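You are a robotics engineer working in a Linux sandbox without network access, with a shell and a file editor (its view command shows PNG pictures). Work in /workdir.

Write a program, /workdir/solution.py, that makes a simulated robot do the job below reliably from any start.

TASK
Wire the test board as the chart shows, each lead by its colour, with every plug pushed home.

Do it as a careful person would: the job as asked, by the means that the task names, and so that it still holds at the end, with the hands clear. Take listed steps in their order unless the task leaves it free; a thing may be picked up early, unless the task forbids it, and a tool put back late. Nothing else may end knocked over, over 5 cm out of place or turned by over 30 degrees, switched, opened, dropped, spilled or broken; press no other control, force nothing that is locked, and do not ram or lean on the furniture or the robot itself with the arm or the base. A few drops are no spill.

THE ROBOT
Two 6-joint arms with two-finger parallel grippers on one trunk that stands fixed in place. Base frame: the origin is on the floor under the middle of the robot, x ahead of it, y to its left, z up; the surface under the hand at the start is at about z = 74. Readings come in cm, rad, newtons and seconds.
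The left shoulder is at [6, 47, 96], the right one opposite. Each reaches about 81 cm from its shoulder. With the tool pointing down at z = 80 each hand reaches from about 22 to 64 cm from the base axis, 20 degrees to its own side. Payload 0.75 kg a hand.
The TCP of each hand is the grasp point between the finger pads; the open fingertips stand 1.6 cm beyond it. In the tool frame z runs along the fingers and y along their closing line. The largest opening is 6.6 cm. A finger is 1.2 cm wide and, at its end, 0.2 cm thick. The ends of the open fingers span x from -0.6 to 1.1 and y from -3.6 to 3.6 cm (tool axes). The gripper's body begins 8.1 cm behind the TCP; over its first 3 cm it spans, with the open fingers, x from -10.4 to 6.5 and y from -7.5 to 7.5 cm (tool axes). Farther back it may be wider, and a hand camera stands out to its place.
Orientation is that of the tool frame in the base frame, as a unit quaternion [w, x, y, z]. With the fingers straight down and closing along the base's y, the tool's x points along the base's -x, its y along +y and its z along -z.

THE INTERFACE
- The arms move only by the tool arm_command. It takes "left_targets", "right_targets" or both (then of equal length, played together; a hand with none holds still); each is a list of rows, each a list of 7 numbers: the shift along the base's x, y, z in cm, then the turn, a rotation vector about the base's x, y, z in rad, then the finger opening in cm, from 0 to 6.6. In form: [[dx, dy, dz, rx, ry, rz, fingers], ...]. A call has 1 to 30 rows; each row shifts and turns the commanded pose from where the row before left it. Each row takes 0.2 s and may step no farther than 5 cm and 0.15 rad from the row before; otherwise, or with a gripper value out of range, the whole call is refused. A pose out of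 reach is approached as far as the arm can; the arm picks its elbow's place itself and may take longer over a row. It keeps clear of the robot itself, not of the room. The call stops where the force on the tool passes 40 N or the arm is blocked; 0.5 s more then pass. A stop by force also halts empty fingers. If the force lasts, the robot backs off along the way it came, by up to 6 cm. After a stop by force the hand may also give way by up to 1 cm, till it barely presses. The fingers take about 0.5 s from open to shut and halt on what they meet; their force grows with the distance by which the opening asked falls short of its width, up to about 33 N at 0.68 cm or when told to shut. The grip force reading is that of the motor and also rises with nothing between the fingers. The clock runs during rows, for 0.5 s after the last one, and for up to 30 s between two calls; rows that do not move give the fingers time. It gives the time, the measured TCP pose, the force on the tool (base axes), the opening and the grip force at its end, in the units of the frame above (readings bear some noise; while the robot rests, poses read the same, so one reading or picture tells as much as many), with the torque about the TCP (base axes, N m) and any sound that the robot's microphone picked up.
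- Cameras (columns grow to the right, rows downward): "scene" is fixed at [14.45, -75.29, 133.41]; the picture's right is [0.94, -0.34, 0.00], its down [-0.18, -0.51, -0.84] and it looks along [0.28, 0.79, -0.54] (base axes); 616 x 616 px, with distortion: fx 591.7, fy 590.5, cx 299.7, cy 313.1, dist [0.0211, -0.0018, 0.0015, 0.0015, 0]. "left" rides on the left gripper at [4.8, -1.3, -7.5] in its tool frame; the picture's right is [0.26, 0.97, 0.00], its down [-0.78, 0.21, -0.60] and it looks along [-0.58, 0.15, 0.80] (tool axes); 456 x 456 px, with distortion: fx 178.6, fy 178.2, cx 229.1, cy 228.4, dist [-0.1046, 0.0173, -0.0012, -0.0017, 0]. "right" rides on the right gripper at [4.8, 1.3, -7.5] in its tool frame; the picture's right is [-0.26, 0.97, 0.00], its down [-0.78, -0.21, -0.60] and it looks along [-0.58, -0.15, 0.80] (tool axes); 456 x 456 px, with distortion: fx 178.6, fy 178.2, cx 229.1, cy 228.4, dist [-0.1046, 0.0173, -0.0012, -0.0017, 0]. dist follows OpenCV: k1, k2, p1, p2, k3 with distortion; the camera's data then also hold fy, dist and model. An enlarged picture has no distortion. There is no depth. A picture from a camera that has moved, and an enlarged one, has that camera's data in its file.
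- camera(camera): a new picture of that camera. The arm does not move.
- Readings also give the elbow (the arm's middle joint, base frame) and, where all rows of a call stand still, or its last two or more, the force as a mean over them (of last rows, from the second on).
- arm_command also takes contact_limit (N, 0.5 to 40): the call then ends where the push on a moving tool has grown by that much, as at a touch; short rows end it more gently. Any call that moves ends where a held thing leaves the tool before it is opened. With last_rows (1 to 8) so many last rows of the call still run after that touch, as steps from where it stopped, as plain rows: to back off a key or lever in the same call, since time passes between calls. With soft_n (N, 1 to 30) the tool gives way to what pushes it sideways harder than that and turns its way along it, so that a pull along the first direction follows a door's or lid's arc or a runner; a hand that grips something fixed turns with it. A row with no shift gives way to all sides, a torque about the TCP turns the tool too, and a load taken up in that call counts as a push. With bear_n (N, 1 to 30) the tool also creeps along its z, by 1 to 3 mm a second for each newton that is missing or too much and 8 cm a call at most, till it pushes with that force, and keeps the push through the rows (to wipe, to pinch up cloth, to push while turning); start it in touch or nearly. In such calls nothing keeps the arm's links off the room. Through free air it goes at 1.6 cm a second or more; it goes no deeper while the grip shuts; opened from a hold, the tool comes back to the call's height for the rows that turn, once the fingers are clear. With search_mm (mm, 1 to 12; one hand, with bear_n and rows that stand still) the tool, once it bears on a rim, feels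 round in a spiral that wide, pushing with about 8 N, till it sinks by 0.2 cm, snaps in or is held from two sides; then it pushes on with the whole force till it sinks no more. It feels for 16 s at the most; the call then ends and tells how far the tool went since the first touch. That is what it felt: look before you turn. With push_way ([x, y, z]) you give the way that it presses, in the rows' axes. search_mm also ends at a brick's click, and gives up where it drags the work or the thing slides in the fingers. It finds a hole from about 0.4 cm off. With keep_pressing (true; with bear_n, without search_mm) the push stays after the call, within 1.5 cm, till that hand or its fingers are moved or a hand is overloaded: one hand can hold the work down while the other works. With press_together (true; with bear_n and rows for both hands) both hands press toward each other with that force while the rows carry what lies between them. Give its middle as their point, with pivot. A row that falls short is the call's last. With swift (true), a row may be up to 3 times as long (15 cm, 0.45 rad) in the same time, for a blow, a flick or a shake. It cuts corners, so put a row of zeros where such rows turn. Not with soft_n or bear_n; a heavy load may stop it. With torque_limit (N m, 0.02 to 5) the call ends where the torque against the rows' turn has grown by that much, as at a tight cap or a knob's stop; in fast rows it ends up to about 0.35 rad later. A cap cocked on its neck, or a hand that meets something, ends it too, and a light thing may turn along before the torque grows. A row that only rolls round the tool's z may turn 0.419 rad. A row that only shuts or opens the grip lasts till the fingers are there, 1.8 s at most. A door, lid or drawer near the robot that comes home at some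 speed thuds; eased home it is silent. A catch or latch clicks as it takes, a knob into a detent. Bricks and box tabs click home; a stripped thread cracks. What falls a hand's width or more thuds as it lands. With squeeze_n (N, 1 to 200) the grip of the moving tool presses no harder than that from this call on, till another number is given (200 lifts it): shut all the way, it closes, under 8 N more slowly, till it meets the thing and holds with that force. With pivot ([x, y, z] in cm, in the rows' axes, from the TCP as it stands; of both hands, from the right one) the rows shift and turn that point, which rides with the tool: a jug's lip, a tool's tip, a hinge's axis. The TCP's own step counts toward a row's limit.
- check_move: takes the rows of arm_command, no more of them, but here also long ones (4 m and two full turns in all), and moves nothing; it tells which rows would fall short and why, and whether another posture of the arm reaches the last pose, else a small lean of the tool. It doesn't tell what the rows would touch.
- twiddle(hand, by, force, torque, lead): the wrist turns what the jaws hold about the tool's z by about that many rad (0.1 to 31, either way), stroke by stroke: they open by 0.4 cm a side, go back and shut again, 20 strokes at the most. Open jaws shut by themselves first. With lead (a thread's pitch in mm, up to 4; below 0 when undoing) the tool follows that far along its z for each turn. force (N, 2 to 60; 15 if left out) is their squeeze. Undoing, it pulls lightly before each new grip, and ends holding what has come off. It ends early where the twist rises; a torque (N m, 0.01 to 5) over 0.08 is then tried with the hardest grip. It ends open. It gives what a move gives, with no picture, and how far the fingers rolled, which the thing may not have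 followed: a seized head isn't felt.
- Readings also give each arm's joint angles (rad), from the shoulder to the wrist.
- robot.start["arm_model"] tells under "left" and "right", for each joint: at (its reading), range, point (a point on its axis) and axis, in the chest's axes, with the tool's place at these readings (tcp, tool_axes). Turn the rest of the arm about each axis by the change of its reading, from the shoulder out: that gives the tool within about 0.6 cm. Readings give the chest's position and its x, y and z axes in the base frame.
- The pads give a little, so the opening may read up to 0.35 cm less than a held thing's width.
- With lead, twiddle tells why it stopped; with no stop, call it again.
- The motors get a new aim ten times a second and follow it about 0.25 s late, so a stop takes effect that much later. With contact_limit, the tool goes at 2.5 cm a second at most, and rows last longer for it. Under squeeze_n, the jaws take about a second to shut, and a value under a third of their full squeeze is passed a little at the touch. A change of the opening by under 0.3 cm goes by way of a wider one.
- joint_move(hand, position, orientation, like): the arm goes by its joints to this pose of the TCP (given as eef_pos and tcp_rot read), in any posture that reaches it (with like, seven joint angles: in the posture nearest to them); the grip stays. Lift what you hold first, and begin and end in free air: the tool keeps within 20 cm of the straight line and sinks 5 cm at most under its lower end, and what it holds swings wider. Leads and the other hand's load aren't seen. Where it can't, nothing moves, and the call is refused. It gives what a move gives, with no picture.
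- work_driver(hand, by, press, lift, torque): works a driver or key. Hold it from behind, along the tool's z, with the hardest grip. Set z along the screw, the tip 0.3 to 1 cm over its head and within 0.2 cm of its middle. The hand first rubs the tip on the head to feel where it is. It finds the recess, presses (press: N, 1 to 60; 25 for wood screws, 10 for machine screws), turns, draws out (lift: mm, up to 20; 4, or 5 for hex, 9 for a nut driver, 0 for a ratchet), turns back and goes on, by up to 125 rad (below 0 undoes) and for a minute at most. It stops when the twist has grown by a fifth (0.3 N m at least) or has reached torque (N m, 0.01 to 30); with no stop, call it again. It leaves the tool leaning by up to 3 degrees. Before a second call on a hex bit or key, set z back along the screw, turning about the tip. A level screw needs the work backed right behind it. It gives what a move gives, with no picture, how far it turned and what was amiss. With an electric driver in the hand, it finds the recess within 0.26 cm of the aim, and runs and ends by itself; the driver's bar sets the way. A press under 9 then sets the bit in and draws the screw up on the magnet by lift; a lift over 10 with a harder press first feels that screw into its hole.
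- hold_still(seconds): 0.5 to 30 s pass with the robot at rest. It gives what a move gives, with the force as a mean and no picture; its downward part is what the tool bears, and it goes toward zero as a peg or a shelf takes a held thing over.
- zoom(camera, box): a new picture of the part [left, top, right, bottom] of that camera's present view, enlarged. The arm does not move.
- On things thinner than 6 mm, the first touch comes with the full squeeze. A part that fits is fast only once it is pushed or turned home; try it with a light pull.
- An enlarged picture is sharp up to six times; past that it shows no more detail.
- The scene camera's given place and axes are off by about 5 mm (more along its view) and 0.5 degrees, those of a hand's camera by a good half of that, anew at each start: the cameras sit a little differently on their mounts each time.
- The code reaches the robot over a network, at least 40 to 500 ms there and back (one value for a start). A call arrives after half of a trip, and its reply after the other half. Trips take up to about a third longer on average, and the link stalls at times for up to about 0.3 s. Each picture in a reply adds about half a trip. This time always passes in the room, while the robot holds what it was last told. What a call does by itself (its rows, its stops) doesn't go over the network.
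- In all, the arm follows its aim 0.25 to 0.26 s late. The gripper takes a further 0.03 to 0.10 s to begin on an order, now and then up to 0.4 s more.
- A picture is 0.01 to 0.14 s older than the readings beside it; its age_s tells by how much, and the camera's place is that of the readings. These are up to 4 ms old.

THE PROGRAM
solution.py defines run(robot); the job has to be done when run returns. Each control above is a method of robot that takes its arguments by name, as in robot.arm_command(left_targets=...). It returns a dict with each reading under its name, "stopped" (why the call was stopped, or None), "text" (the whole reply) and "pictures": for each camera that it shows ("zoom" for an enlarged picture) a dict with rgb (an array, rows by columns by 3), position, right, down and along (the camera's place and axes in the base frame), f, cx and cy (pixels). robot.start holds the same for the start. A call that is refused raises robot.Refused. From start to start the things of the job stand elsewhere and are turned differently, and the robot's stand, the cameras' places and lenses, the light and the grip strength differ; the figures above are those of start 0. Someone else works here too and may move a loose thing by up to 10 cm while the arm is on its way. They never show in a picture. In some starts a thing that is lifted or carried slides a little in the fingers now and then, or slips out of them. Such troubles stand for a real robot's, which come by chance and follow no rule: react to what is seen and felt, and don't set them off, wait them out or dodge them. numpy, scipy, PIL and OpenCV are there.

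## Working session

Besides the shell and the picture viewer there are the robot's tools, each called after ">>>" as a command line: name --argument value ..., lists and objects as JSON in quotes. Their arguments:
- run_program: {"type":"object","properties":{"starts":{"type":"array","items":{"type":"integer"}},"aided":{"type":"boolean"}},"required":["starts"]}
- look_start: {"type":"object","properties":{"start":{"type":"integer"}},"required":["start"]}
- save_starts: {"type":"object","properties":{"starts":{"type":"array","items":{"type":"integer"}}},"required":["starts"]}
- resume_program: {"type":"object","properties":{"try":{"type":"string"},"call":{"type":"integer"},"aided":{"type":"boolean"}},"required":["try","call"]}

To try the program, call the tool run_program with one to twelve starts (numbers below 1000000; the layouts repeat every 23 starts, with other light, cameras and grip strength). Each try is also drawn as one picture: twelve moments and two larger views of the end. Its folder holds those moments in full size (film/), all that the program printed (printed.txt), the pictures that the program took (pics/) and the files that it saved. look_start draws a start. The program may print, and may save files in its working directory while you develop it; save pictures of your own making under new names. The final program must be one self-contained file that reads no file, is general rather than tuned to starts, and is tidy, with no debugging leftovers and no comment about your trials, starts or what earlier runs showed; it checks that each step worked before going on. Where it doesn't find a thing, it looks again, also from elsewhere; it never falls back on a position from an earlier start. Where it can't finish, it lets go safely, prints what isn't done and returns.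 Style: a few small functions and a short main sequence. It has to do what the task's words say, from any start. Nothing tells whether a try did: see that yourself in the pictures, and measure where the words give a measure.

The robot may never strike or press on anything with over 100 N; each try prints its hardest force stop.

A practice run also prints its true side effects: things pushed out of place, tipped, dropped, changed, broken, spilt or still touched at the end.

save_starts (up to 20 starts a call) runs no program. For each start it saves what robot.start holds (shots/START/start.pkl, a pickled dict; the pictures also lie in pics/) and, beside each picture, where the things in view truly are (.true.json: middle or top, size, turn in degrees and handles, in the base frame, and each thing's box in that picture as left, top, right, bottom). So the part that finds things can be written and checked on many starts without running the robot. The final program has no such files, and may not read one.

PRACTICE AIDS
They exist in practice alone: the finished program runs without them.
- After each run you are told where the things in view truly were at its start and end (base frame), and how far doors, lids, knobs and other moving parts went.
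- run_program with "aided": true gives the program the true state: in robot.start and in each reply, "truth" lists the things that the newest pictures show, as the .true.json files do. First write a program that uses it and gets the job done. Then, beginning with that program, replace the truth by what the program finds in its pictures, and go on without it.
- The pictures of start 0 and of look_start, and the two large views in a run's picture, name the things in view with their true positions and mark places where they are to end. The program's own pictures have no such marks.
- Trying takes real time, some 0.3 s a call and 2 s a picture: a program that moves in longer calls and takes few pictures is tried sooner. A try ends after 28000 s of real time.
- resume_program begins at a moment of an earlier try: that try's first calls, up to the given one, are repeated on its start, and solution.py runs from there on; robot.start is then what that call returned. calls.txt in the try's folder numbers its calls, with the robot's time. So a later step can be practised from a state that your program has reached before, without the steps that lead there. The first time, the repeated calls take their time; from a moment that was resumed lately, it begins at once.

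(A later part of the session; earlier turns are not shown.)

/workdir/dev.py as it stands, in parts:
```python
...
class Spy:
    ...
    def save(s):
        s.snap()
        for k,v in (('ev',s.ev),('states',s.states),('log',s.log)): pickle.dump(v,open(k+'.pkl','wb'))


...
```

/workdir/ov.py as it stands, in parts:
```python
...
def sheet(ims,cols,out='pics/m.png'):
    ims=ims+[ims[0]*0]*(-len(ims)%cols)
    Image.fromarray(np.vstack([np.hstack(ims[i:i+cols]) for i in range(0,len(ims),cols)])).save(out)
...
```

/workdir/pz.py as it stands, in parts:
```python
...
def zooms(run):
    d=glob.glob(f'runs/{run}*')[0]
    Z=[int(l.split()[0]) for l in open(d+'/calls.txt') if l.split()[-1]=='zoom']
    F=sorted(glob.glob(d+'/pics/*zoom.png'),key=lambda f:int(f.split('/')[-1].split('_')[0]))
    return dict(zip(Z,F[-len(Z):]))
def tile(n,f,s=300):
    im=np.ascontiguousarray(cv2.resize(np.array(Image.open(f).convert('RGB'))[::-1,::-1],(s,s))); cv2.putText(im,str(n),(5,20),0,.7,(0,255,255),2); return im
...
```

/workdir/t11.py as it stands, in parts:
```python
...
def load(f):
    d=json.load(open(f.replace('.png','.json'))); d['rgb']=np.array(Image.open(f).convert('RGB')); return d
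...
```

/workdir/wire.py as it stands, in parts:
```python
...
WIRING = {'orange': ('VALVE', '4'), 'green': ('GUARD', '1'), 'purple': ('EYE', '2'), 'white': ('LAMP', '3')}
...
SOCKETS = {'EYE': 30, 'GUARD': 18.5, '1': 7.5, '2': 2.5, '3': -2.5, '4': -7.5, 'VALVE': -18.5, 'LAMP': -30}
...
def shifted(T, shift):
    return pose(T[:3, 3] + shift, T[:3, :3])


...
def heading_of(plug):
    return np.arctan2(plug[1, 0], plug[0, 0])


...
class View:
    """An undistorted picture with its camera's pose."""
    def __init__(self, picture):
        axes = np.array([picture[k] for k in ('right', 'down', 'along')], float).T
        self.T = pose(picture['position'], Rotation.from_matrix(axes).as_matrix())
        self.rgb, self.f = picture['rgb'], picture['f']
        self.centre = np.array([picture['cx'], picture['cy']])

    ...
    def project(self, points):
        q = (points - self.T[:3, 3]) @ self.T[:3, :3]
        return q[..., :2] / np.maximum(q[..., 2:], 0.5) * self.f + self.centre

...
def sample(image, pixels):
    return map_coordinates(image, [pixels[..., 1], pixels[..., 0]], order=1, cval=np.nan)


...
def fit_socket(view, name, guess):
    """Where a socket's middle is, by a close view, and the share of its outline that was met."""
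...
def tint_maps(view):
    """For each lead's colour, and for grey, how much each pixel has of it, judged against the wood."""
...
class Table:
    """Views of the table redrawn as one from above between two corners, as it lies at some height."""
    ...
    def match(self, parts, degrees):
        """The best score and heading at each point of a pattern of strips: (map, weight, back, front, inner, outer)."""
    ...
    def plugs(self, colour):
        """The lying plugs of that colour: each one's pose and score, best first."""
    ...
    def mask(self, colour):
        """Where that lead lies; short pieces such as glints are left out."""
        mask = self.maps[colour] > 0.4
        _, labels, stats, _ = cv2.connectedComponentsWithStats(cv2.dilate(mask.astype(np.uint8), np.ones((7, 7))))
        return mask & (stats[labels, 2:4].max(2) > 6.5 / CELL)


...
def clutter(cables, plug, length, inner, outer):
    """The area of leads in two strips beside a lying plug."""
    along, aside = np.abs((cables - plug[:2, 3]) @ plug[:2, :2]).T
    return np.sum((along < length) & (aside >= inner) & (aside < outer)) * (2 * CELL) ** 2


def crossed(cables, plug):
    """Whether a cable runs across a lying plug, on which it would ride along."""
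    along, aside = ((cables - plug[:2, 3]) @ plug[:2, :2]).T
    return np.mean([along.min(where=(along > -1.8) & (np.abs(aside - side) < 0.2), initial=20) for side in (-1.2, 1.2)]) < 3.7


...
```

```bash
cd /workdir && sed -n 800,1160p wire.py
```

```text
def take_again(arm, hand):
    """From just above a plug in its socket, close the fingers on it."""
    for back in (3.4, 2.1, 0.9, 0):
        arm.creep(hand @ pose(-back * Z, np.eye(3)))
    arm.grip(0)
    if not 1.15 < arm.gap < 1.6:
        raise Trouble('the fingers did not close on the plug in the socket')


def seated(arm, hole, hand):
    """Whether a plug is home. One that may stand out a little is taken again and pushed."""
    out = stands_out(arm, hole, hand)
    if 0.4 <= out < 1.3:
        take_again(arm, shifted(hand, -out * X))
        arm.heard = ''
        push(arm, 8)
        let_go(arm)
        out = stands_out(arm, hole, hand)
    rise(arm)
    return out < 0.6


def put_aside(arm):
    """Draw the held plug back from the board and lay it on the table."""
    x, y, _ = (arm.here @ arm.held)[:3, 3]
    arm.creep(shifted(arm.here, -np.clip(x + 8, 0, 7) * X))
    lay_down(arm, lying(min(x, -13), y, 0), arm.roll / 2)


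def recover(arms, trouble):
    """After a mishap, lay down what is held and get the hands clear."""
    print(trouble)
    trace('TROUBLE', str(trouble))
    for arm in arms:
        try:
            if arm.held is not None and arm.gap > 1:
                put_aside(arm)
            elif arm.here[2, 3] < 12:
                let_go(arm)
            elif arm.opening == 0:
                arm.move(pose([-22, arm.here[1, 3], 5], arm.here[:3, :3]))
                let_go(arm)
        except Trouble:
            arm.held = None
            with contextlib.suppress(Trouble):
                arm.play(arm.line(arm.aim, shifted(arm.read, [-4, 0, 12]), 2), OPEN)


# ---------------------------------------------------------------- handling cables

def tips_at(arm, place, axes):
    """The hand's pose with its fingertips at place, leaning toward or away from the shoulder if its reach needs that."""
    away = unit((place + arm.errors[6:9] - arm.shoulder) * [1, 1, 0])
    leans = [turn(np.radians(angle) * np.cross(away, Z)) @ axes for angle in sorted(range(-30, 41, 5), key=abs)]
    return max((pose(place - FINGER * axes[:, 2], axes) for axes in leans), key=lambda hand: comfort(arm, hand, 5))


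def along_cable(arm, spot):
    """The hand's heading for closing across the cable at spot."""
    return arm.side * (10 - (10 - arm.side * np.degrees(spot[2])) % 180)


def pinch_pose(spot, axes, height):
    """The hand's pose over a spot on a cable, with the lowest corner of its fingertips at that height."""
    return pose([*spot[:2], height + np.abs(axes[2, :2]) @ [0.5, PINCH / 2]] - FINGER * axes[:, 2], axes)


def pinch_path(arm, spot, axes, height):
    over = pose([-22, arm.side * max(arm.side * spot[1], 8), 22], stance(0, -60 * arm.side))
    return over, pinch_pose(spot, axes, 12), pinch_pose(spot, axes, height)


def choose_pinch(lead, spots, worth):
    """The best of these spots on a lead that an arm reaches, its own arm if it can: the arm, the spot, tilt and roll."""
    worth = worth - sum(2 * (np.linalg.norm(spots[:, :2] - miss, axis=1) < 1.5) for miss in lead.misses)
    order = np.argsort(-worth)[::4]
    leans = sorted(itertools.product((0, 8, -8, 16, -16), (0, 7, -7)), key=lambda lean: abs(lean[0]) + 1.5 * abs(lean[1]))
    for losses, arm in itertools.product([(0, 1.5), (1.5, 4), (4, 30)], lead.arms):
        for (tilt, roll), i in itertools.product(leans, [i for i in order if losses[0] <= worth.max() - worth[i] < losses[1]]):
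            path = pinch_path(arm, spots[i], stance(tilt, along_cable(arm, spots[i]), roll), -0.8)
            if all(comfort(arm, hand) > 1 for hand in path[1:]):
                park(arm.other)
                if arm.reaches(*path, shifted(path[-1], [-0.5, 0, -0.8])):
                    return arm, spots[i], tilt, roll
    raise Trouble(f'the {lead.colour} lead lies out of reach')


def touch_down(arm, hand):
    """Lower the fingertips to the table, which is about where hand has them, and take the load off them."""
    idle = arm.force[2]
    arm.creep(hand)
    for _ in range(3):
        if arm.force[2] < idle + 4:
            arm.play([shifted(arm.aim, -0.2 * Z)])
    trace('touched', arm.force[2] - idle, (arm.here @ [0, 0, FINGER, 1])[2])
    for slack in (0, 7):
        if arm.force[2] > idle + slack:
            arm.play([shifted(arm.aim, min(arm.force[2] - idle, 20) / 35 * Z)])
    trace('eased', arm.force[2] - idle, (arm.here @ [0, 0, FINGER, 1])[2])


def pinch(arm, lead, spot, axes):
    """Take a lying cable between the fingertips and raise it a little."""
    lead.misses.append(spot[:2])
    arm.move(*pinch_path(arm, spot, axes, 5.5), opening=PINCH)
    near = Table([arm.look(NEAR)[0]], spot[:2] - 5, spot[:2] + 5, 0.25).stretches(lead.colour)
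    near = near[(np.linalg.norm(near[:, :2] - spot[:2], axis=1) < 2) & (np.abs(np.cos(near[:, 2] - spot[2])) > 0.8)]
    if not len(near):
        raise Trouble(f'the {lead.colour} cable is not seen where it lay')
    spot = near[np.linalg.norm(near[:, :2] - spot[:2], axis=1).argmin()]
    for height in (3, 1.6, 0.7):
        arm.creep(pinch_pose(spot, axes, height))
    touch_down(arm, pinch_pose(spot, axes, 0.05))
    arm.grip(0)
    trace('pinched', arm.name, spot, 0, arm.gap, arm.force)
    if not 0.1 < arm.gap < 0.5:
        raise Trouble(f'the fingers did not close on the {lead.colour} cable alone')
    arm.move(pinch_pose(spot, axes, 8))
    lead.misses, lead.fumbles = [], 0


def trail(arm, axes, touch, end, length):
    """Let what hangs by length from the fingers come down at touch, draw its top to end and let go."""
    path = []
    for angle in np.radians([90, 70, 50, 30, 15, 0]):
        place = np.r_[touch + np.cos(angle) * (end - touch), 1.5 + (length - 1.5) * np.sin(angle) + 4 * (not path)]
        path.append(tips_at(arm, place, turn(-0.02 * length * np.sin(angle) * Y) @ axes))
    arm.move(path[0])
    arm.take(arm.robot.hold_still(seconds=2))  # for the swinging to die down
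    trace('hanging', arm.gap)
    if arm.gap < 0.1:
        raise Trouble('the cable slipped out of the fingers')
    arm.move(*path[1:])
    arm.grip(PINCH)
    arm.move(shifted(path[-1], 12 * Z))


# ---------------------------------------------------------------- the job

class Lead:
    """A lead, the sockets that still wait for it and what is known of how it lies."""

    def __init__(self, colour, arms):
        self.colour, self.lane, self.empty = colour, LANES[colour], list(WIRING[colour])
        self.arms = arms if self.lane > 0 else arms[::-1]
        self.arm, self.seats, self.misses = self.arms[0], {}, []
        self.tries = self.moves = self.fumbles = self.handled = 0

    def find(self, table):
        """Note where it lies and its loose plugs, the outer one first."""
        self.points = table.points[::2, ::2][table.mask(self.colour)[::2, ::2]]
        found = table.plugs(self.colour)[:len(self.empty)] if self.empty else []
        self.plugs = sorted((plug for plug, _ in found), key=lambda plug: -self.arm.side * plug[1] @ [-8, 0, 0, 1])
        trace('survey', '', self.colour, [np.round(p[:2, 3], 1).tolist() + [round(np.degrees(heading_of(p))), round(float(sc), 2)] for p, sc in found])

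    @property
    def loose(self):
        return len(self.empty) == 2

    @property
    def taken(self):
        return [name for name in WIRING[self.colour] if name not in self.empty]

    def in_lane(self):
        return len(self.plugs) == 2 and all(abs(plug[1, 3] - self.lane) < 9.5 for plug in self.plugs)

    def twisted(self):
        """Whether the two halves of a loose lead meet between its plugs and its middle."""
        ends = np.array([plug[:2, 3] for plug in self.plugs])
        middle = self.points[self.from_ends(self.points).argmax()]
        way = unit(ends.mean(0) - middle)
        along, aside = np.array([way, [way[1], -way[0]]]) @ (self.points - middle).T
        slices = [aside[np.abs(along - at) < 0.9] for at in np.arange(3, np.min((ends - middle) @ way) - 4.5)]
        trace('widths', [round(float(np.ptp(across)), 1) for across in slices if len(across)])
        return any(np.ptp(across) < 2 for across in slices if len(across))

    def handy(self, leads):
        """For each loose plug, whether its arm can take it, with room for the fingers."""
        cables = np.vstack([lead.points for lead in leads])
        taken = np.array([SOCKETS[name] for lead in leads for name in lead.taken])
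        free = lambda plug: clutter(cables, plug, 1.2, 1.1, 1.7) < 0.6 and not crossed(cables, plug)
        roomy = lambda plug: plug[0, 3] < -7 or np.all(np.abs(taken - plug[1, 3]) > 2.8)
        trace('handy', self.colour, [(clutter(cables, plug, 1.2, 1.1, 1.7), bool(roomy(plug)), choose_grasp(self.arm, plug) is not None, not crossed(cables, plug)) for plug in self.plugs])
        return [bool(self.fumbles < 3 and free(plug) and roomy(plug) and choose_grasp(self.arm, plug)) for plug in self.plugs]

    def lies_well(self, leads):
        """Whether a loose lead can be plugged in as it lies; less is asked of one that has been laid several times."""
        if len(self.plugs) < 2:
            return False
        outer, inner = self.handy(leads)
        return (inner or outer and self.moves > 2) and not self.twisted() and not any(map(self.may_lie_under, leads))

    def may_lie_under(self, other):
        if other is self or other.handled < self.handled or not len(other.points):
            return False
        return np.sum(cKDTree(other.points).query(self.points)[0] < 0.7) > 5

    def from_ends(self, points):
        """How far these points lie from its plugs, or else from the board."""
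        return np.min([np.linalg.norm(points[:, :2] - plug[:2, 3], axis=1) for plug in self.plugs] or [-points[:, 0]], 0)

    def burden(self, table, other):
        """Whether the other lead passes over the middle of this one and would ride along on it."""
        if other is self or not other.loose or not len(self.points):
            return False
        return np.any(self.from_ends(table.passes(other.colour, self.colour)) > self.from_ends(self.points).max() - 6)


def landing(arm, lead, leads):
    """Where a hanging lead is to touch down and its middle to end: as near its lane as arm gets, clear of the others."""
    others = [other for other in leads if other is not lead and len(other.points)]
    cables = np.vstack([np.empty((0, 2))] + [other.points for other in others])
    bends = np.vstack([np.empty((0, 2))] + [other.points[other.points[:, 0] < other.points[:, 0].min() + 4] for other in others if other.loose])
    own = arm is lead.arm
    splay = arm.side * max(abs(lead.lane) - 17, 0)
    ideal = np.array([[-5, lead.lane + 0.2 * splay], [-27.5 + 0.15 * abs(splay), lead.lane - 0.8 * splay]] if own else
                     [[-6, 7 * arm.side], [-27.5, -2 * arm.side]])

    def cost(ends):
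        heading = np.arctan2(*(ends[0] - ends[1])[::-1])
        whole, plugs = lying(*ends.mean(0), heading), lying(-8, ends[0, 1], heading)
        astray = 0.1 * np.abs(ends - ideal).sum() + own * 2 * abs(heading - splay / 23)
        return astray + clutter(bends, whole, 14, 0, 7) + 0.1 * clutter(cables, whole, 14, 0, 7) + own * 0.6 * clutter(cables, plugs, 5, 0, 7)

    return min((ideal + arm.side * np.array([[0, a], [0, b]]) for a in range(-2, 5, 2) for b in range(-6, 7, 2)), key=cost)


def lay_out(lead, leads, table):
    """Lift a loose lead clear by the middle of its cable and lay it in or toward its lane, plugs ahead."""
    spots = table.stretches(lead.colour)
    if not len(spots):
        raise Trouble(f'the {lead.colour} lead is not in sight')
    arm, spot, tilt, roll = choose_pinch(lead, spots, lead.from_ends(spots))
    touch, end = landing(arm, lead, leads)
    trace('layout', arm.name, lead.colour, spot, tilt, roll, touch[1], end[1])
    axes = stance(tilt, along_cable(arm, spot), roll)
    pinch(arm, lead, spot, axes)
    arm.move(tips_at(arm, np.array([-22, arm.side * max(arm.side * spot[1], 3), 29]), axes))
    trail(arm, stance(tilt, np.degrees(np.arctan2(*(touch - end)[::-1])) - 90 * arm.side), touch, end, 23.5)


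def draw_out(lead, leads, table, plug, reach, doubt):
    """Lift an awkward plug by the cable, about reach behind it, and lay it on a clear place, pointing at the board."""
    spots, course = table.stretches(lead.colour), table.follow(lead.colour, plug)
    off, nearest = cKDTree(course[:, :2]).query(spots[:, :2])
    usable = (off < doubt) & (course[nearest, 3] > 0.6 * reach)
    if not usable.any():
        raise Trouble(f'the cable behind the {lead.colour} plug is not in sight')
    hanging = sum(np.hypot(spots[:, 0] + 4, spots[:, 1] - SOCKETS[name]) < 8 for each in leads for name in each.taken)
    arm, spot, tilt, roll = choose_pinch(lead, spots[usable], -(off + np.abs(course[nearest, 3] - reach) + 10 * hanging)[usable])
    _, _, heading, reach = course[cKDTree(course[:, :2]).query(spot[:2])[1]]
    cables, ys = np.vstack([each.points for each in leads]), lead.arm.side * (np.arange(3, 24) if arm is lead.arm else np.arange(-3, 1))
    taut = lambda y: sum(max(abs(y - SOCKETS[name]) - (44 - 1.9 * reach), 0) for name in lead.taken)
    y = min(ys, key=lambda y: clutter(cables, lying(-13, y, 0), 4, 0, 3) + 0.05 * abs(y - plug[1, 3]) + 2 * taut(y))
    trace('drawout', arm.name, lead.colour, spot, tilt, y, reach)
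    axes = stance(tilt, along_cable(arm, spot), roll)
    pinch(arm, lead, spot, axes)
    arm.move(tips_at(arm, np.array([min(spot[0], -14), arm.side * max(arm.side * spot[1], 0), reach + 7]), axes))
    axes = stance(tilt, 0 if axes[:2, 0] @ [np.cos(heading), np.sin(heading)] > 0 else -170 * arm.side)
    trail(arm, axes, np.array([-15.5 + reach / 2, y]), np.array([-16.5 - reach / 2, y]), reach + 2)


def plug_in(lead, which):
    """Take the lead's outer (0) or inner (1) loose plug to its socket on that side."""
    arm, plug, name = lead.arm, lead.plugs[which], lead.empty[which]
    trace('chosen', plug[:2, 3], name)
    lead.fumbles += 1
    pick(arm, lead.colour, plug, *choose_grasp(arm, plug))
    lead.seats[name] = insert(arm, name)
    lead.empty.remove(name)
    lead.tries = lead.moves = lead.fumbles = 0
    let_go(arm)


def unplug(lead):
    """Take a lead's one seated plug out again, so that the lead can be laid out anew."""
    arm, (hole, hand) = lead.arm, lead.seats[lead.taken[0]]
    if stands_out(arm, hole, hand) < 1.3:
        take_again(arm, hand)
        arm.held, arm.roll = pose(GRIP, hand[:3, :3].T), 0
        put_aside(arm)
    rise(arm)
    lead.empty, lead.seats = list(WIRING[lead.colour]), {}


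def advance(leads, table, step):
    """Do what is next: first bring the loose leads to their lanes, then plug them in, laying anew what lies badly."""
    for lead in leads:
        lead.find(table)
    waiting = [lead for lead in leads if lead.empty and lead.tries < TRIES]
    astray = [lead for lead in waiting if lead.loose and not lead.in_lane() and lead.moves < 4]
    lead = min(astray, key=lambda lead: (lead.moves, -abs(lead.lane))) if astray else waiting[0]
    lead.tries += 1
    trace('state', lead.colour, lead.moves, bool(astray), [o.colour for o in leads if lead.may_lie_under(o)])
    handy = lead.handy(leads)
    if lead.loose and (astray or not lead.plugs or lead.moves < 5 and not lead.lies_well(leads)):
        lead = next((other for other in waiting if other.moves < 3 and lead.burden(table, other) and not other.burden(table, lead)), lead)
        lay_out(lead, leads, table)
        lead.moves += 1
    elif any(handy):
        plug_in(lead, handy.index(True))
    elif lead.plugs and lead.tries % 6 == 0 and choose_grasp(lead.arm, lead.plugs[0]):
        plug_in(lead, 0)
    elif lead.plugs:
        draw_out(lead, leads, table, lead.plugs[0], 7, 0.8)
    elif lead.tries % 3 == 0:  # a plug that is nowhere on the table hangs in its socket or lies at the board's foot
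        draw_out(lead, leads, table, lying(-3, SOCKETS[lead.empty[0]], 0), 12, 7)
    else:
        raise Trouble(f'no loose {lead.colour} plug is in sight')
    lead.handled = step


def work(arms, leads, steps):
    """Look at the table and do what is next, while a plug is left that has not used up its tries."""
    mishaps = 0
    while any(lead.empty and lead.tries < TRIES for lead in leads) and mishaps < 2 * TRIES:
        try:
            advance(leads, survey(arms, mishaps), next(steps))
            mishaps = 0
        except Trouble as trouble:
            mishaps += 1
            recover(arms, trouble)


def wire(arms, leads):
    """Work in rounds, each ending with a look at every plug. Tells whether all were seen home."""
    steps = itertools.count(1)
    for _ in range(4):
        try:
            for lead in leads:
                stuck, lead.tries, lead.moves = lead.tries >= TRIES, 0, 0
                if stuck and len(lead.taken) == 1:
                    unplug(lead)
            work(arms, leads, steps)
            for lead in leads:
                lead.empty = [name for name in WIRING[lead.colour] if name not in lead.seats or not seated(lead.arm, *lead.seats[name])]
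            if not any(lead.empty for lead in leads):
                return True
        except Trouble as trouble:
            recover(arms, trouble)
    return False


def run(robot):
    arms = left, right = Arm(robot, 'left'), Arm(robot, 'right')
    left.other, right.other = right, left
    leads, done = [Lead(colour, arms) for colour in WIRING], False
    try:
        for arm in arms:
            calibrate(arm)
        done = wire(arms, leads)
    except Trouble as trouble:
        recover(arms, trouble)
    for arm in arms:
        with contextlib.suppress(Trouble):
            park(arm)
    missing = ', '.join(f'{lead.colour} into {name}' for lead in leads for name in lead.empty)
    print('All plugs are home.' if done else f'Not done: {missing or "the last look at the plugs"}.')
```

```bash
cd /workdir && cat pz.py && cat t29.py && ls runs/037_start250 && cat runs/037_start250/printed.txt | head -40 && tail -60 runs/037_start250/calls.txt | cut -c1-160
```

```text
import glob,sys,json,numpy as np,cv2
from PIL import Image
from ov import sheet
def zooms(run):
    d=glob.glob(f'runs/{run}*')[0]
    Z=[int(l.split()[0]) for l in open(d+'/calls.txt') if l.split()[-1]=='zoom']
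    F=sorted(glob.glob(d+'/pics/*zoom.png'),key=lambda f:int(f.split('/')[-1].split('_')[0]))
    return dict(zip(Z,F[-len(Z):]))
def tile(n,f,s=300):
    im=np.ascontiguousarray(cv2.resize(np.array(Image.open(f).convert('RGB'))[::-1,::-1],(s,s))); cv2.putText(im,str(n),(5,20),0,.7,(0,255,255),2); return im
if __name__=='__main__':
    M=zooms(sys.argv[1]); sheet([tile(n,M[n]) for n in sorted(M)[-int(sys.argv[2]):]],5,sys.argv[3] if len(sys.argv)>3 else 'pics/m.png')
from ov import *
from wire import *
import re
np.set_printoptions(precision=2,suppress=True,linewidth=180)
R=[]
for d in sorted(glob.glob('runs/028*')+glob.glob('runs/025*')+glob.glob('runs/023*')):
    try: ev=pickle.load(open(d+'/ev.pkl','rb')); log=pickle.load(open(d+'/log.pkl','rb'))
    except Exception: continue
    T=open(d+'/notes.txt').read().split('\n'); holes={}; keep={n:a for k,n,a in ev if k=='keep'}; L={l[0]:l for l in log}
    for l in T:
        m=re.match(r'\[(\d+)\|\d+\|\d+\] (\S*) ?(.*)',l)
        if not m: continue
        n,k,r=int(m[1]),m[2],m[3]
        if k=='insert': name=r.split()[0]; h=np.zeros(3)
        if k=='hole' and float(r.split()[0])>.5: h=np.array(r.split('[')[1].strip(']').split(),float)
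        if k=='pushed' and 'snap' in r: holes[name]=h
        if k=='seated' and n in keep:
            view,guess,doubt,plug,s1,s2=keep[n]; name=min(SOCKETS,key=lambda s:abs(SOCKETS[s]-guess[1,3]))
            if name not in holes or max(s1,s2)<.35: continue
            tr=[x for x in L[n][3].get('truth') or [] if 'plug' in x['name'] and abs(x['centre'][1]+3-SOCKETS[name])<1 and x['centre'][2]>77]
            if not tr: continue
            row=[51.88-tr[0]['centre'][0]]
            for hole in (socket(name),socket(name)+holes[name]):
                for s in (0,1.0,1.6):
                    p=plug[:3]@[s,0,0,1]; sight=p-view.T[:3,3]; off=hole+(s-1.6)*X-p
                    row.append(off[0]-off[2]*sight[0]/sight[2])
            R.append((d[5:],n,name,round(max(s1,s2),2),np.array(row)))
A=np.array([r[-1] for r in R]); ok=A[:,0]<0.15; E=A[ok,1:]-A[ok,:1]
print(len(A),ok.sum(),'\nmean',E.mean(0),'\nsd',E.std(0),'\nmax',E.max(0),'\nmin',E.min(0))
for r in R:
    if r[-1][0]>=.15 or r[-1][6]>.22: print(r)
calls.txt
film
film.png
pics
printed.txt
solution.py
no loose orange plug is in sight
no loose orange plug is in sight
the fingers did not close on the white cable alone
the white cable is not seen where it lay
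the fingers did not close on the white cable alone
the fingers did not close on the white cable alone
the fingers did not close on the white cable alone
the fingers did not close on the white cable alone
All plugs are home.
759 1267.8 s zoom
760 1270.3 s arm_command
761 1270.4 s zoom
762 1272.9 s arm_command
763 1273.0 s zoom
764 1276.0 s arm_command
765 1277.4 s arm_command
766 1278.9 s arm_command
767 1280.1 s arm_command
768 1281.3 s arm_command
769 1282.6 s arm_command
770 1283.8 s arm_command
771 1285.4 s arm_command
772 1287.1 s arm_command
773 1288.5 s arm_command
774 1290.1 s arm_command
775 1290.3 s zoom
776 1292.9 s arm_command
777 1293.0 s zoom
778 1295.6 s arm_command
779 1295.8 s zoom
780 1298.9 s arm_command
781 1300.6 s arm_command
782 1301.8 s arm_command
783 1303.1 s arm_command
784 1304.6 s arm_command
785 1306.0 s arm_command
786 1307.5 s arm_command
787 1308.9 s arm_command
788 1310.7 s arm_command
789 1313.5 s arm_command
790 1315.0 s arm_command
791 1316.4 s arm_command
792 1319.1 s arm_command
793 1319.2 s zoom
794 1322.0 s arm_command
795 1324.2 s arm_command
796 1324.3 s zoom
797 1326.2 s arm_command
798 1328.9 s arm_command
799 1332.3 s arm_command
800 1332.5 s zoom
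801 1334.4 s arm_command
802 1336.4 s arm_command
803 1336.5 s zoom
804 1338.3 s arm_command
805 1341.4 s arm_command
806 1341.5 s zoom
807 1343.4 s arm_command
808 1346.9 s arm_command
809 1347.0 s zoom
810 1349.0 s arm_command
811 1352.2 s arm_command
812 1355.2 s arm_command
813 1355.4 s zoom
814 1357.2 s arm_command
815 1360.6 s arm_command
816 1360.7 s zoom
817 1362.7 s arm_command
818 1365.5 s arm_command
```

```bash
cd /workdir && python pz.py 037_start250 10 && cat ov.py | head -40 && cat devsol.py | head -120
```

```text
import numpy as np, cv2
from PIL import Image
def overlay(view,points,found,mis,k=1.4,crop=None,text=''):
    im=cv2.resize(np.clip(255*(view.rgb/255.)**0.7,0,255).astype(np.uint8),None,fx=k,fy=k)
    P=lambda p:tuple(((p+.5)*k*16-8).astype(int).tolist())
    if points is not None:
        for p in view.project(points): cv2.circle(im,P(p),14,(0,255,255),-1,cv2.LINE_AA,4)
    for p,m in zip(found,mis): cv2.circle(im,P(p),12,(255,255,0) if abs(m)<1.5 else (255,0,0),-1,cv2.LINE_AA,4)
    im=np.ascontiguousarray(im[::-1,::-1])
    if crop: im=np.ascontiguousarray(im[int(crop[1]*k):int(crop[3]*k),int(crop[0]*k):int(crop[2]*k)])
    cv2.putText(im,text,(3,14),0,0.5,(255,255,255),1)
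    return im
def sheet(ims,cols,out='pics/m.png'):
    ims=ims+[ims[0]*0]*(-len(ims)%cols)
    Image.fromarray(np.vstack([np.hstack(ims[i:i+cols]) for i in range(0,len(ims),cols)])).save(out)
import pickle, glob, json, wire
def views(run):
    d=glob.glob(f'runs/{run}*')[0]
    log=pickle.load(open(d+'/log.pkl','rb')); st=pickle.load(open(d+'/states.pkl','rb'))
    Z=[l for l in log if l[1]=='zoom']; F=sorted(glob.glob(d+'/pics/*zoom.png'),key=lambda f:int(f.split('/')[-1].split('_')[0]))[-len(Z):]
    out={}
    for (n,_,kw,r),f in zip(Z,F):
        j=json.load(open(f.replace('.png','.json'))); j['rgb']=np.array(Image.open(f).convert('RGB'))
        A=wire.Arm.__new__(wire.Arm); A.__dict__.update([s for s in st[n-1] if s['name']==kw['camera']][0])
        v=wire.View(j); v.read=v.T; v.T,J=A.camera(A.angles,v.read)
        v.prior=np.linalg.inv(np.linalg.cholesky(J@A.spread@J.T+A.SCATTER)); v.arm=A; v.box=kw['box']; v.file=f; v.truth=r.get('truth')
        out[n]=v
    return out
import sys; sys.path.insert(0,'/workdir')
import wire as W, dev
def run(robot):
    robot=dev.Spy(robot,W)
    try: W.run(robot)
    finally: robot.save()
```

View /workdir/pics/m.png

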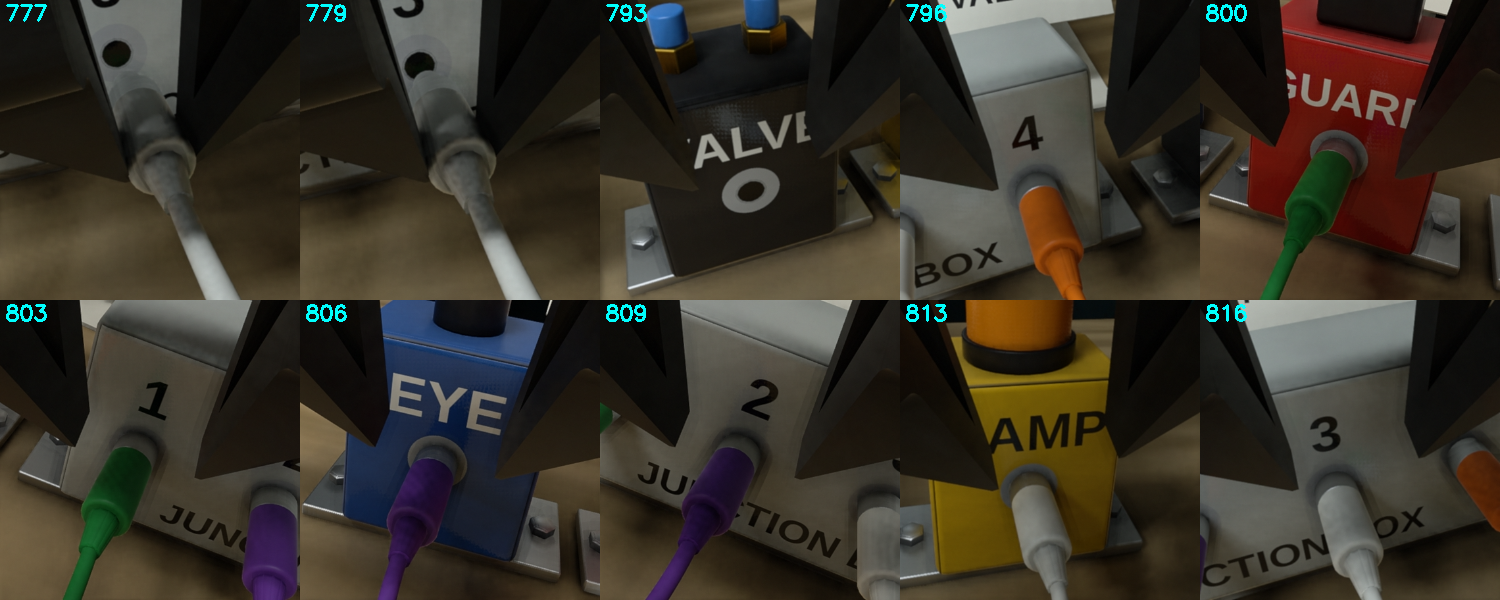

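```bash
cd /workdir && cat > t40.py <<'EOF'
from ov import *
from wire import *
import re
np.set_printoptions(precision=2,suppress=True,linewidth=180)
COL={n:c for c,ns in WIRING.items() for n in ns}
R=[]
for d in sorted(glob.glob('runs/0[23]*')):
    try: ev=pickle.load(open(d+'/ev.pkl','rb'))
    except Exception: continue
    T=open(d+'/notes.txt').read().split('\n'); keep={n:a for k,n,a in ev if k=='keep'}
    for l in T:
        m=re.match(r'\[(\d+)\|\d+\|\d+\] (\S*) ?(.*)',l)
        if not m: continue
        n,k,r=int(m[1]),m[2],m[3]
        if k=='seated' and n in keep:
            view,guess,doubt,plug,s1,s2=keep[n]; name=min(SOCKETS,key=lambda s:abs(SOCKETS[s]-guess[1,3]))
            R.append((d[5:],n,name,view,guess,plug,max(s1,s2)))
pickle.dump(R,open('seatviews.pkl','wb'))
print(len(R))
EOF
python t40.py; cat > t41.py <<'EOF'
from ov import *
from wire import *
import warnings; warnings.simplefilter('ignore')
np.set_printoptions(precision=2,suppress=True,linewidth=180)
COL={n:c for c,ns in WIRING.items() for n in ns}
R=pickle.load(open('seatviews.pkl','rb'))
out=[]
for d,n,name,view,guess,plug,s in R:
    hole=guess[:3,3]+1.6*X
    try: hs=fit_socket(view,name,hole)[1]
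    except Exception as e: hs=-1
    maps=tint_maps(view); c=COL[name]
    pts=np.array([[a,b,0.3,1] for a in np.arange(-1,0.9,0.2) for b in (-0.4,-0.2,0,0.2,0.4)])@plug[:3].T
    t=np.nan_to_num(sample(maps['grey' if c=='white' else c],view.project(pts))).mean()
    out.append((d,n,name,round(s,2),round(hs,2),round(float(t),2)))
pickle.dump(out,open('t41.pkl','wb'))
A=np.array([o[3:] for o in out])
print(np.percentile(A,[0,2,5,25,50,75,95,98,100],axis=0))
for o in out:
    if o[3]<0.5 or o[4]>0.45 or o[5]<0.5: print(o)
EOF
python t41.py | head -70
```

```text
416
[[0.18 0.06 0.  ]
 [0.58 0.1  0.56]
 [0.64 0.12 0.95]
 [0.71 0.21 1.  ]
 [0.76 0.25 1.  ]
 [0.82 0.36 1.  ]
 [0.87 0.39 1.  ]
 [0.88 0.39 1.  ]
 [0.93 1.   1.  ]]
('023_start21', 634, '3', np.float64(0.8), np.float64(0.1), 0.11)
('025_start20', 911, 'LAMP', np.float64(0.18), np.float64(1.0), 0.26)
('025_start20', 1046, '3', np.float64(0.18), np.float64(1.0), 0.75)
('028_start45', 729, '3', np.float64(0.75), np.float64(0.25), 0.49)
('031_start62', 714, 'GUARD', np.float64(0.32), np.float64(0.89), 0.0)
('031_start62', 716, 'GUARD', np.float64(0.34), np.float64(0.88), 0.0)
('031_start66', 522, '3', np.float64(0.74), np.float64(0.12), 0.36)
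('036_start119', 245, '3', np.float64(0.75), np.float64(0.17), 0.11)
```

```bash
cd /workdir && cat > t42.py <<'EOF'
from pz import *
M=zooms('037_start250'); d=glob.glob('runs/037_start250')[0]
T={int(l.split()[0]):float(l.split()[1]) for l in open(d+'/calls.txt') if l.split()[0].isdigit()}
for n,f in M.items():
    j=json.load(open(f.replace('.png','.json')))
    if 250<T[n]<800 and j['position'][2]>105: print(n,T[n],np.round(j['position']),end=' | ')
EOF
python t42.py
```

```text
154 257.7 [ 22.  14. 115.] | 157 261.5 [ 21. -20. 115.] | 212 340.0 [ 22. -20. 114.] | 215 343.9 [ 22.  14. 116.] | 217 351.2 [ 22.  10. 113.] | 220 355.3 [ 21. -16. 113.] | 222 361.8 [ 22. -24. 115.] | 225 365.2 [ 22.  18. 115.] | 245 405.4 [ 21. -20. 115.] | 248 409.2 [ 22.  14. 115.] | 268 453.2 [ 21. -20. 115.] | 271 457.1 [ 22.  14. 115.] | 292 502.9 [ 21. -20. 115.] | 295 506.8 [ 22.  14. 115.] | 330 565.6 [ 21. -20. 115.] | 333 569.4 [ 22.  14. 115.] | 368 622.8 [ 22.  13. 114.] | 371 626.4 [ 21. -20. 115.] | 405 682.1 [ 23.  14. 114.] | 408 685.7 [ 21. -20. 116.] | 442 735.4 [ 22.  14. 115.] | 445 739.0 [ 21. -20. 116.] | 479 794.2 [ 22.  13. 114.] | 482 797.9 [ 21. -20. 115.] | 
```

```bash
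cd /workdir && python -c "
from pz import *
M=zooms('037_start250')
L=[157]+[n for n in sorted(M) if 212<=n<=300]
print(L)
sheet([tile(n,M[n],400) for n in [157,212,220,222,245,268,292,330]],4)
"
```

```text
[157, 212, 215, 217, 220, 222, 225, 229, 245, 248, 252, 268, 271, 275, 292, 295, 298, 300]
```

View /workdir/pics/m.png

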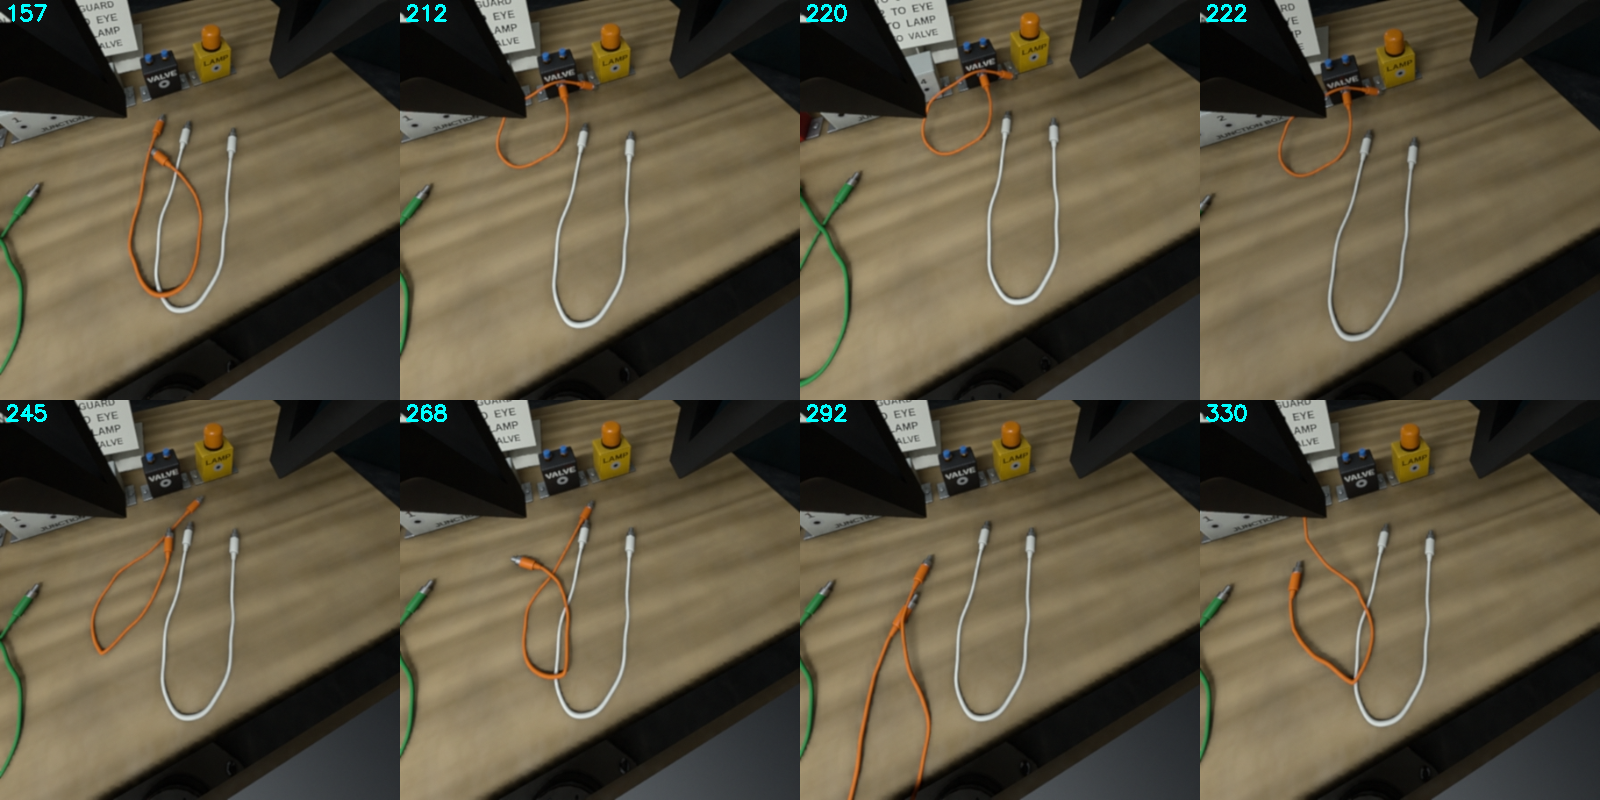

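```bash
cd /workdir && python -c "
from pz import *
M=zooms('037_start250')
L=[n for n in sorted(M) if 158<=n<=211]
print(L)
sheet([tile(n,M[n],300) for n in L],5)
"
```

```text
[159, 161, 163, 168, 172, 174, 176, 191, 193, 195]
```

View /workdir/pics/m.png

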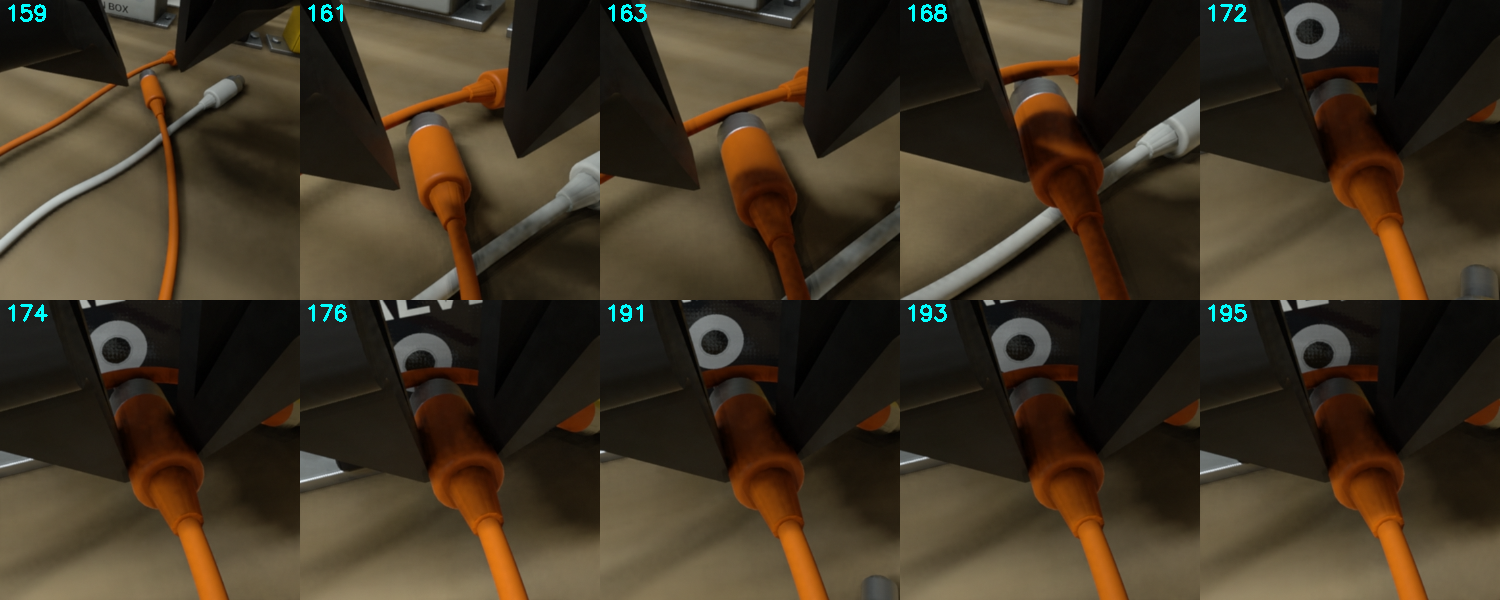

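```bash
cd /workdir && cat > t43.py <<'EOF'
from pz import *
from wire import *
np.set_printoptions(precision=2,suppress=True,linewidth=180)
M=zooms('037_start250')
def V(n):
    f=M[n]; j=json.load(open(f.replace('.png','.json'))); j['rgb']=np.array(Image.open(f).convert('RGB'))
    v=View(j); v.T=shifted(v.T,-np.array([53.5,-3,74])); return v
t=Table([V(157)],(-38,-48),(3,5),0.6)
pts=t.points[::2,::2][t.mask('orange')[::2,::2]]
for p,s in t.plugs('orange'):
    along,aside=((pts-p[:2,3])@p[:2,:2]).T
    print(p[:2,3],np.degrees(heading_of(p)),s,crossed(pts,p),[along.min(where=(along>-1.8)&(np.abs(aside-side)<0.2),initial=20) for side in (-1.2,1.2)],clutter(pts,p,1.2,1.1,1.7))
im=np.dstack([t.maps['orange'],t.maps['grey'],t.mask('orange')]); Image.fromarray(cv2.resize((255*im[::-1,::-1]).astype(np.uint8),None,fx=2,fy=2)).save('pics/m.png')
print([n for n in sorted(M) if n<158])
EOF
python t43.py; grep -n zoom runs/037_start250/calls.txt | awk '$2>60 && $2<260{printf "%s@%s ",$1,$2}' | sed 's/[0-9]*://g'
```

```text
[ -7.42 -12.12] -25.000000000000004 1.594917893409729 False [np.float64(20.0), np.float64(20.0)] 0.0
[-13.37 -12.34] 35.0 1.5342249870300293 False [np.float64(20.0), np.float64(2.4639109114549593)] 0.0
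[3, 5, 7, 9, 11, 13, 15, 17, 20, 22, 24, 26, 28, 30, 32, 34, 36, 39, 50, 67, 70, 81, 97, 100, 110, 128, 131, 135, 154, 157]
50@65.2 67@98.2 70@102.0 81@116.5 97@149.8 100@153.6 110@171.3 128@206.7 131@210.4 135@223.2 154@257.7 
```

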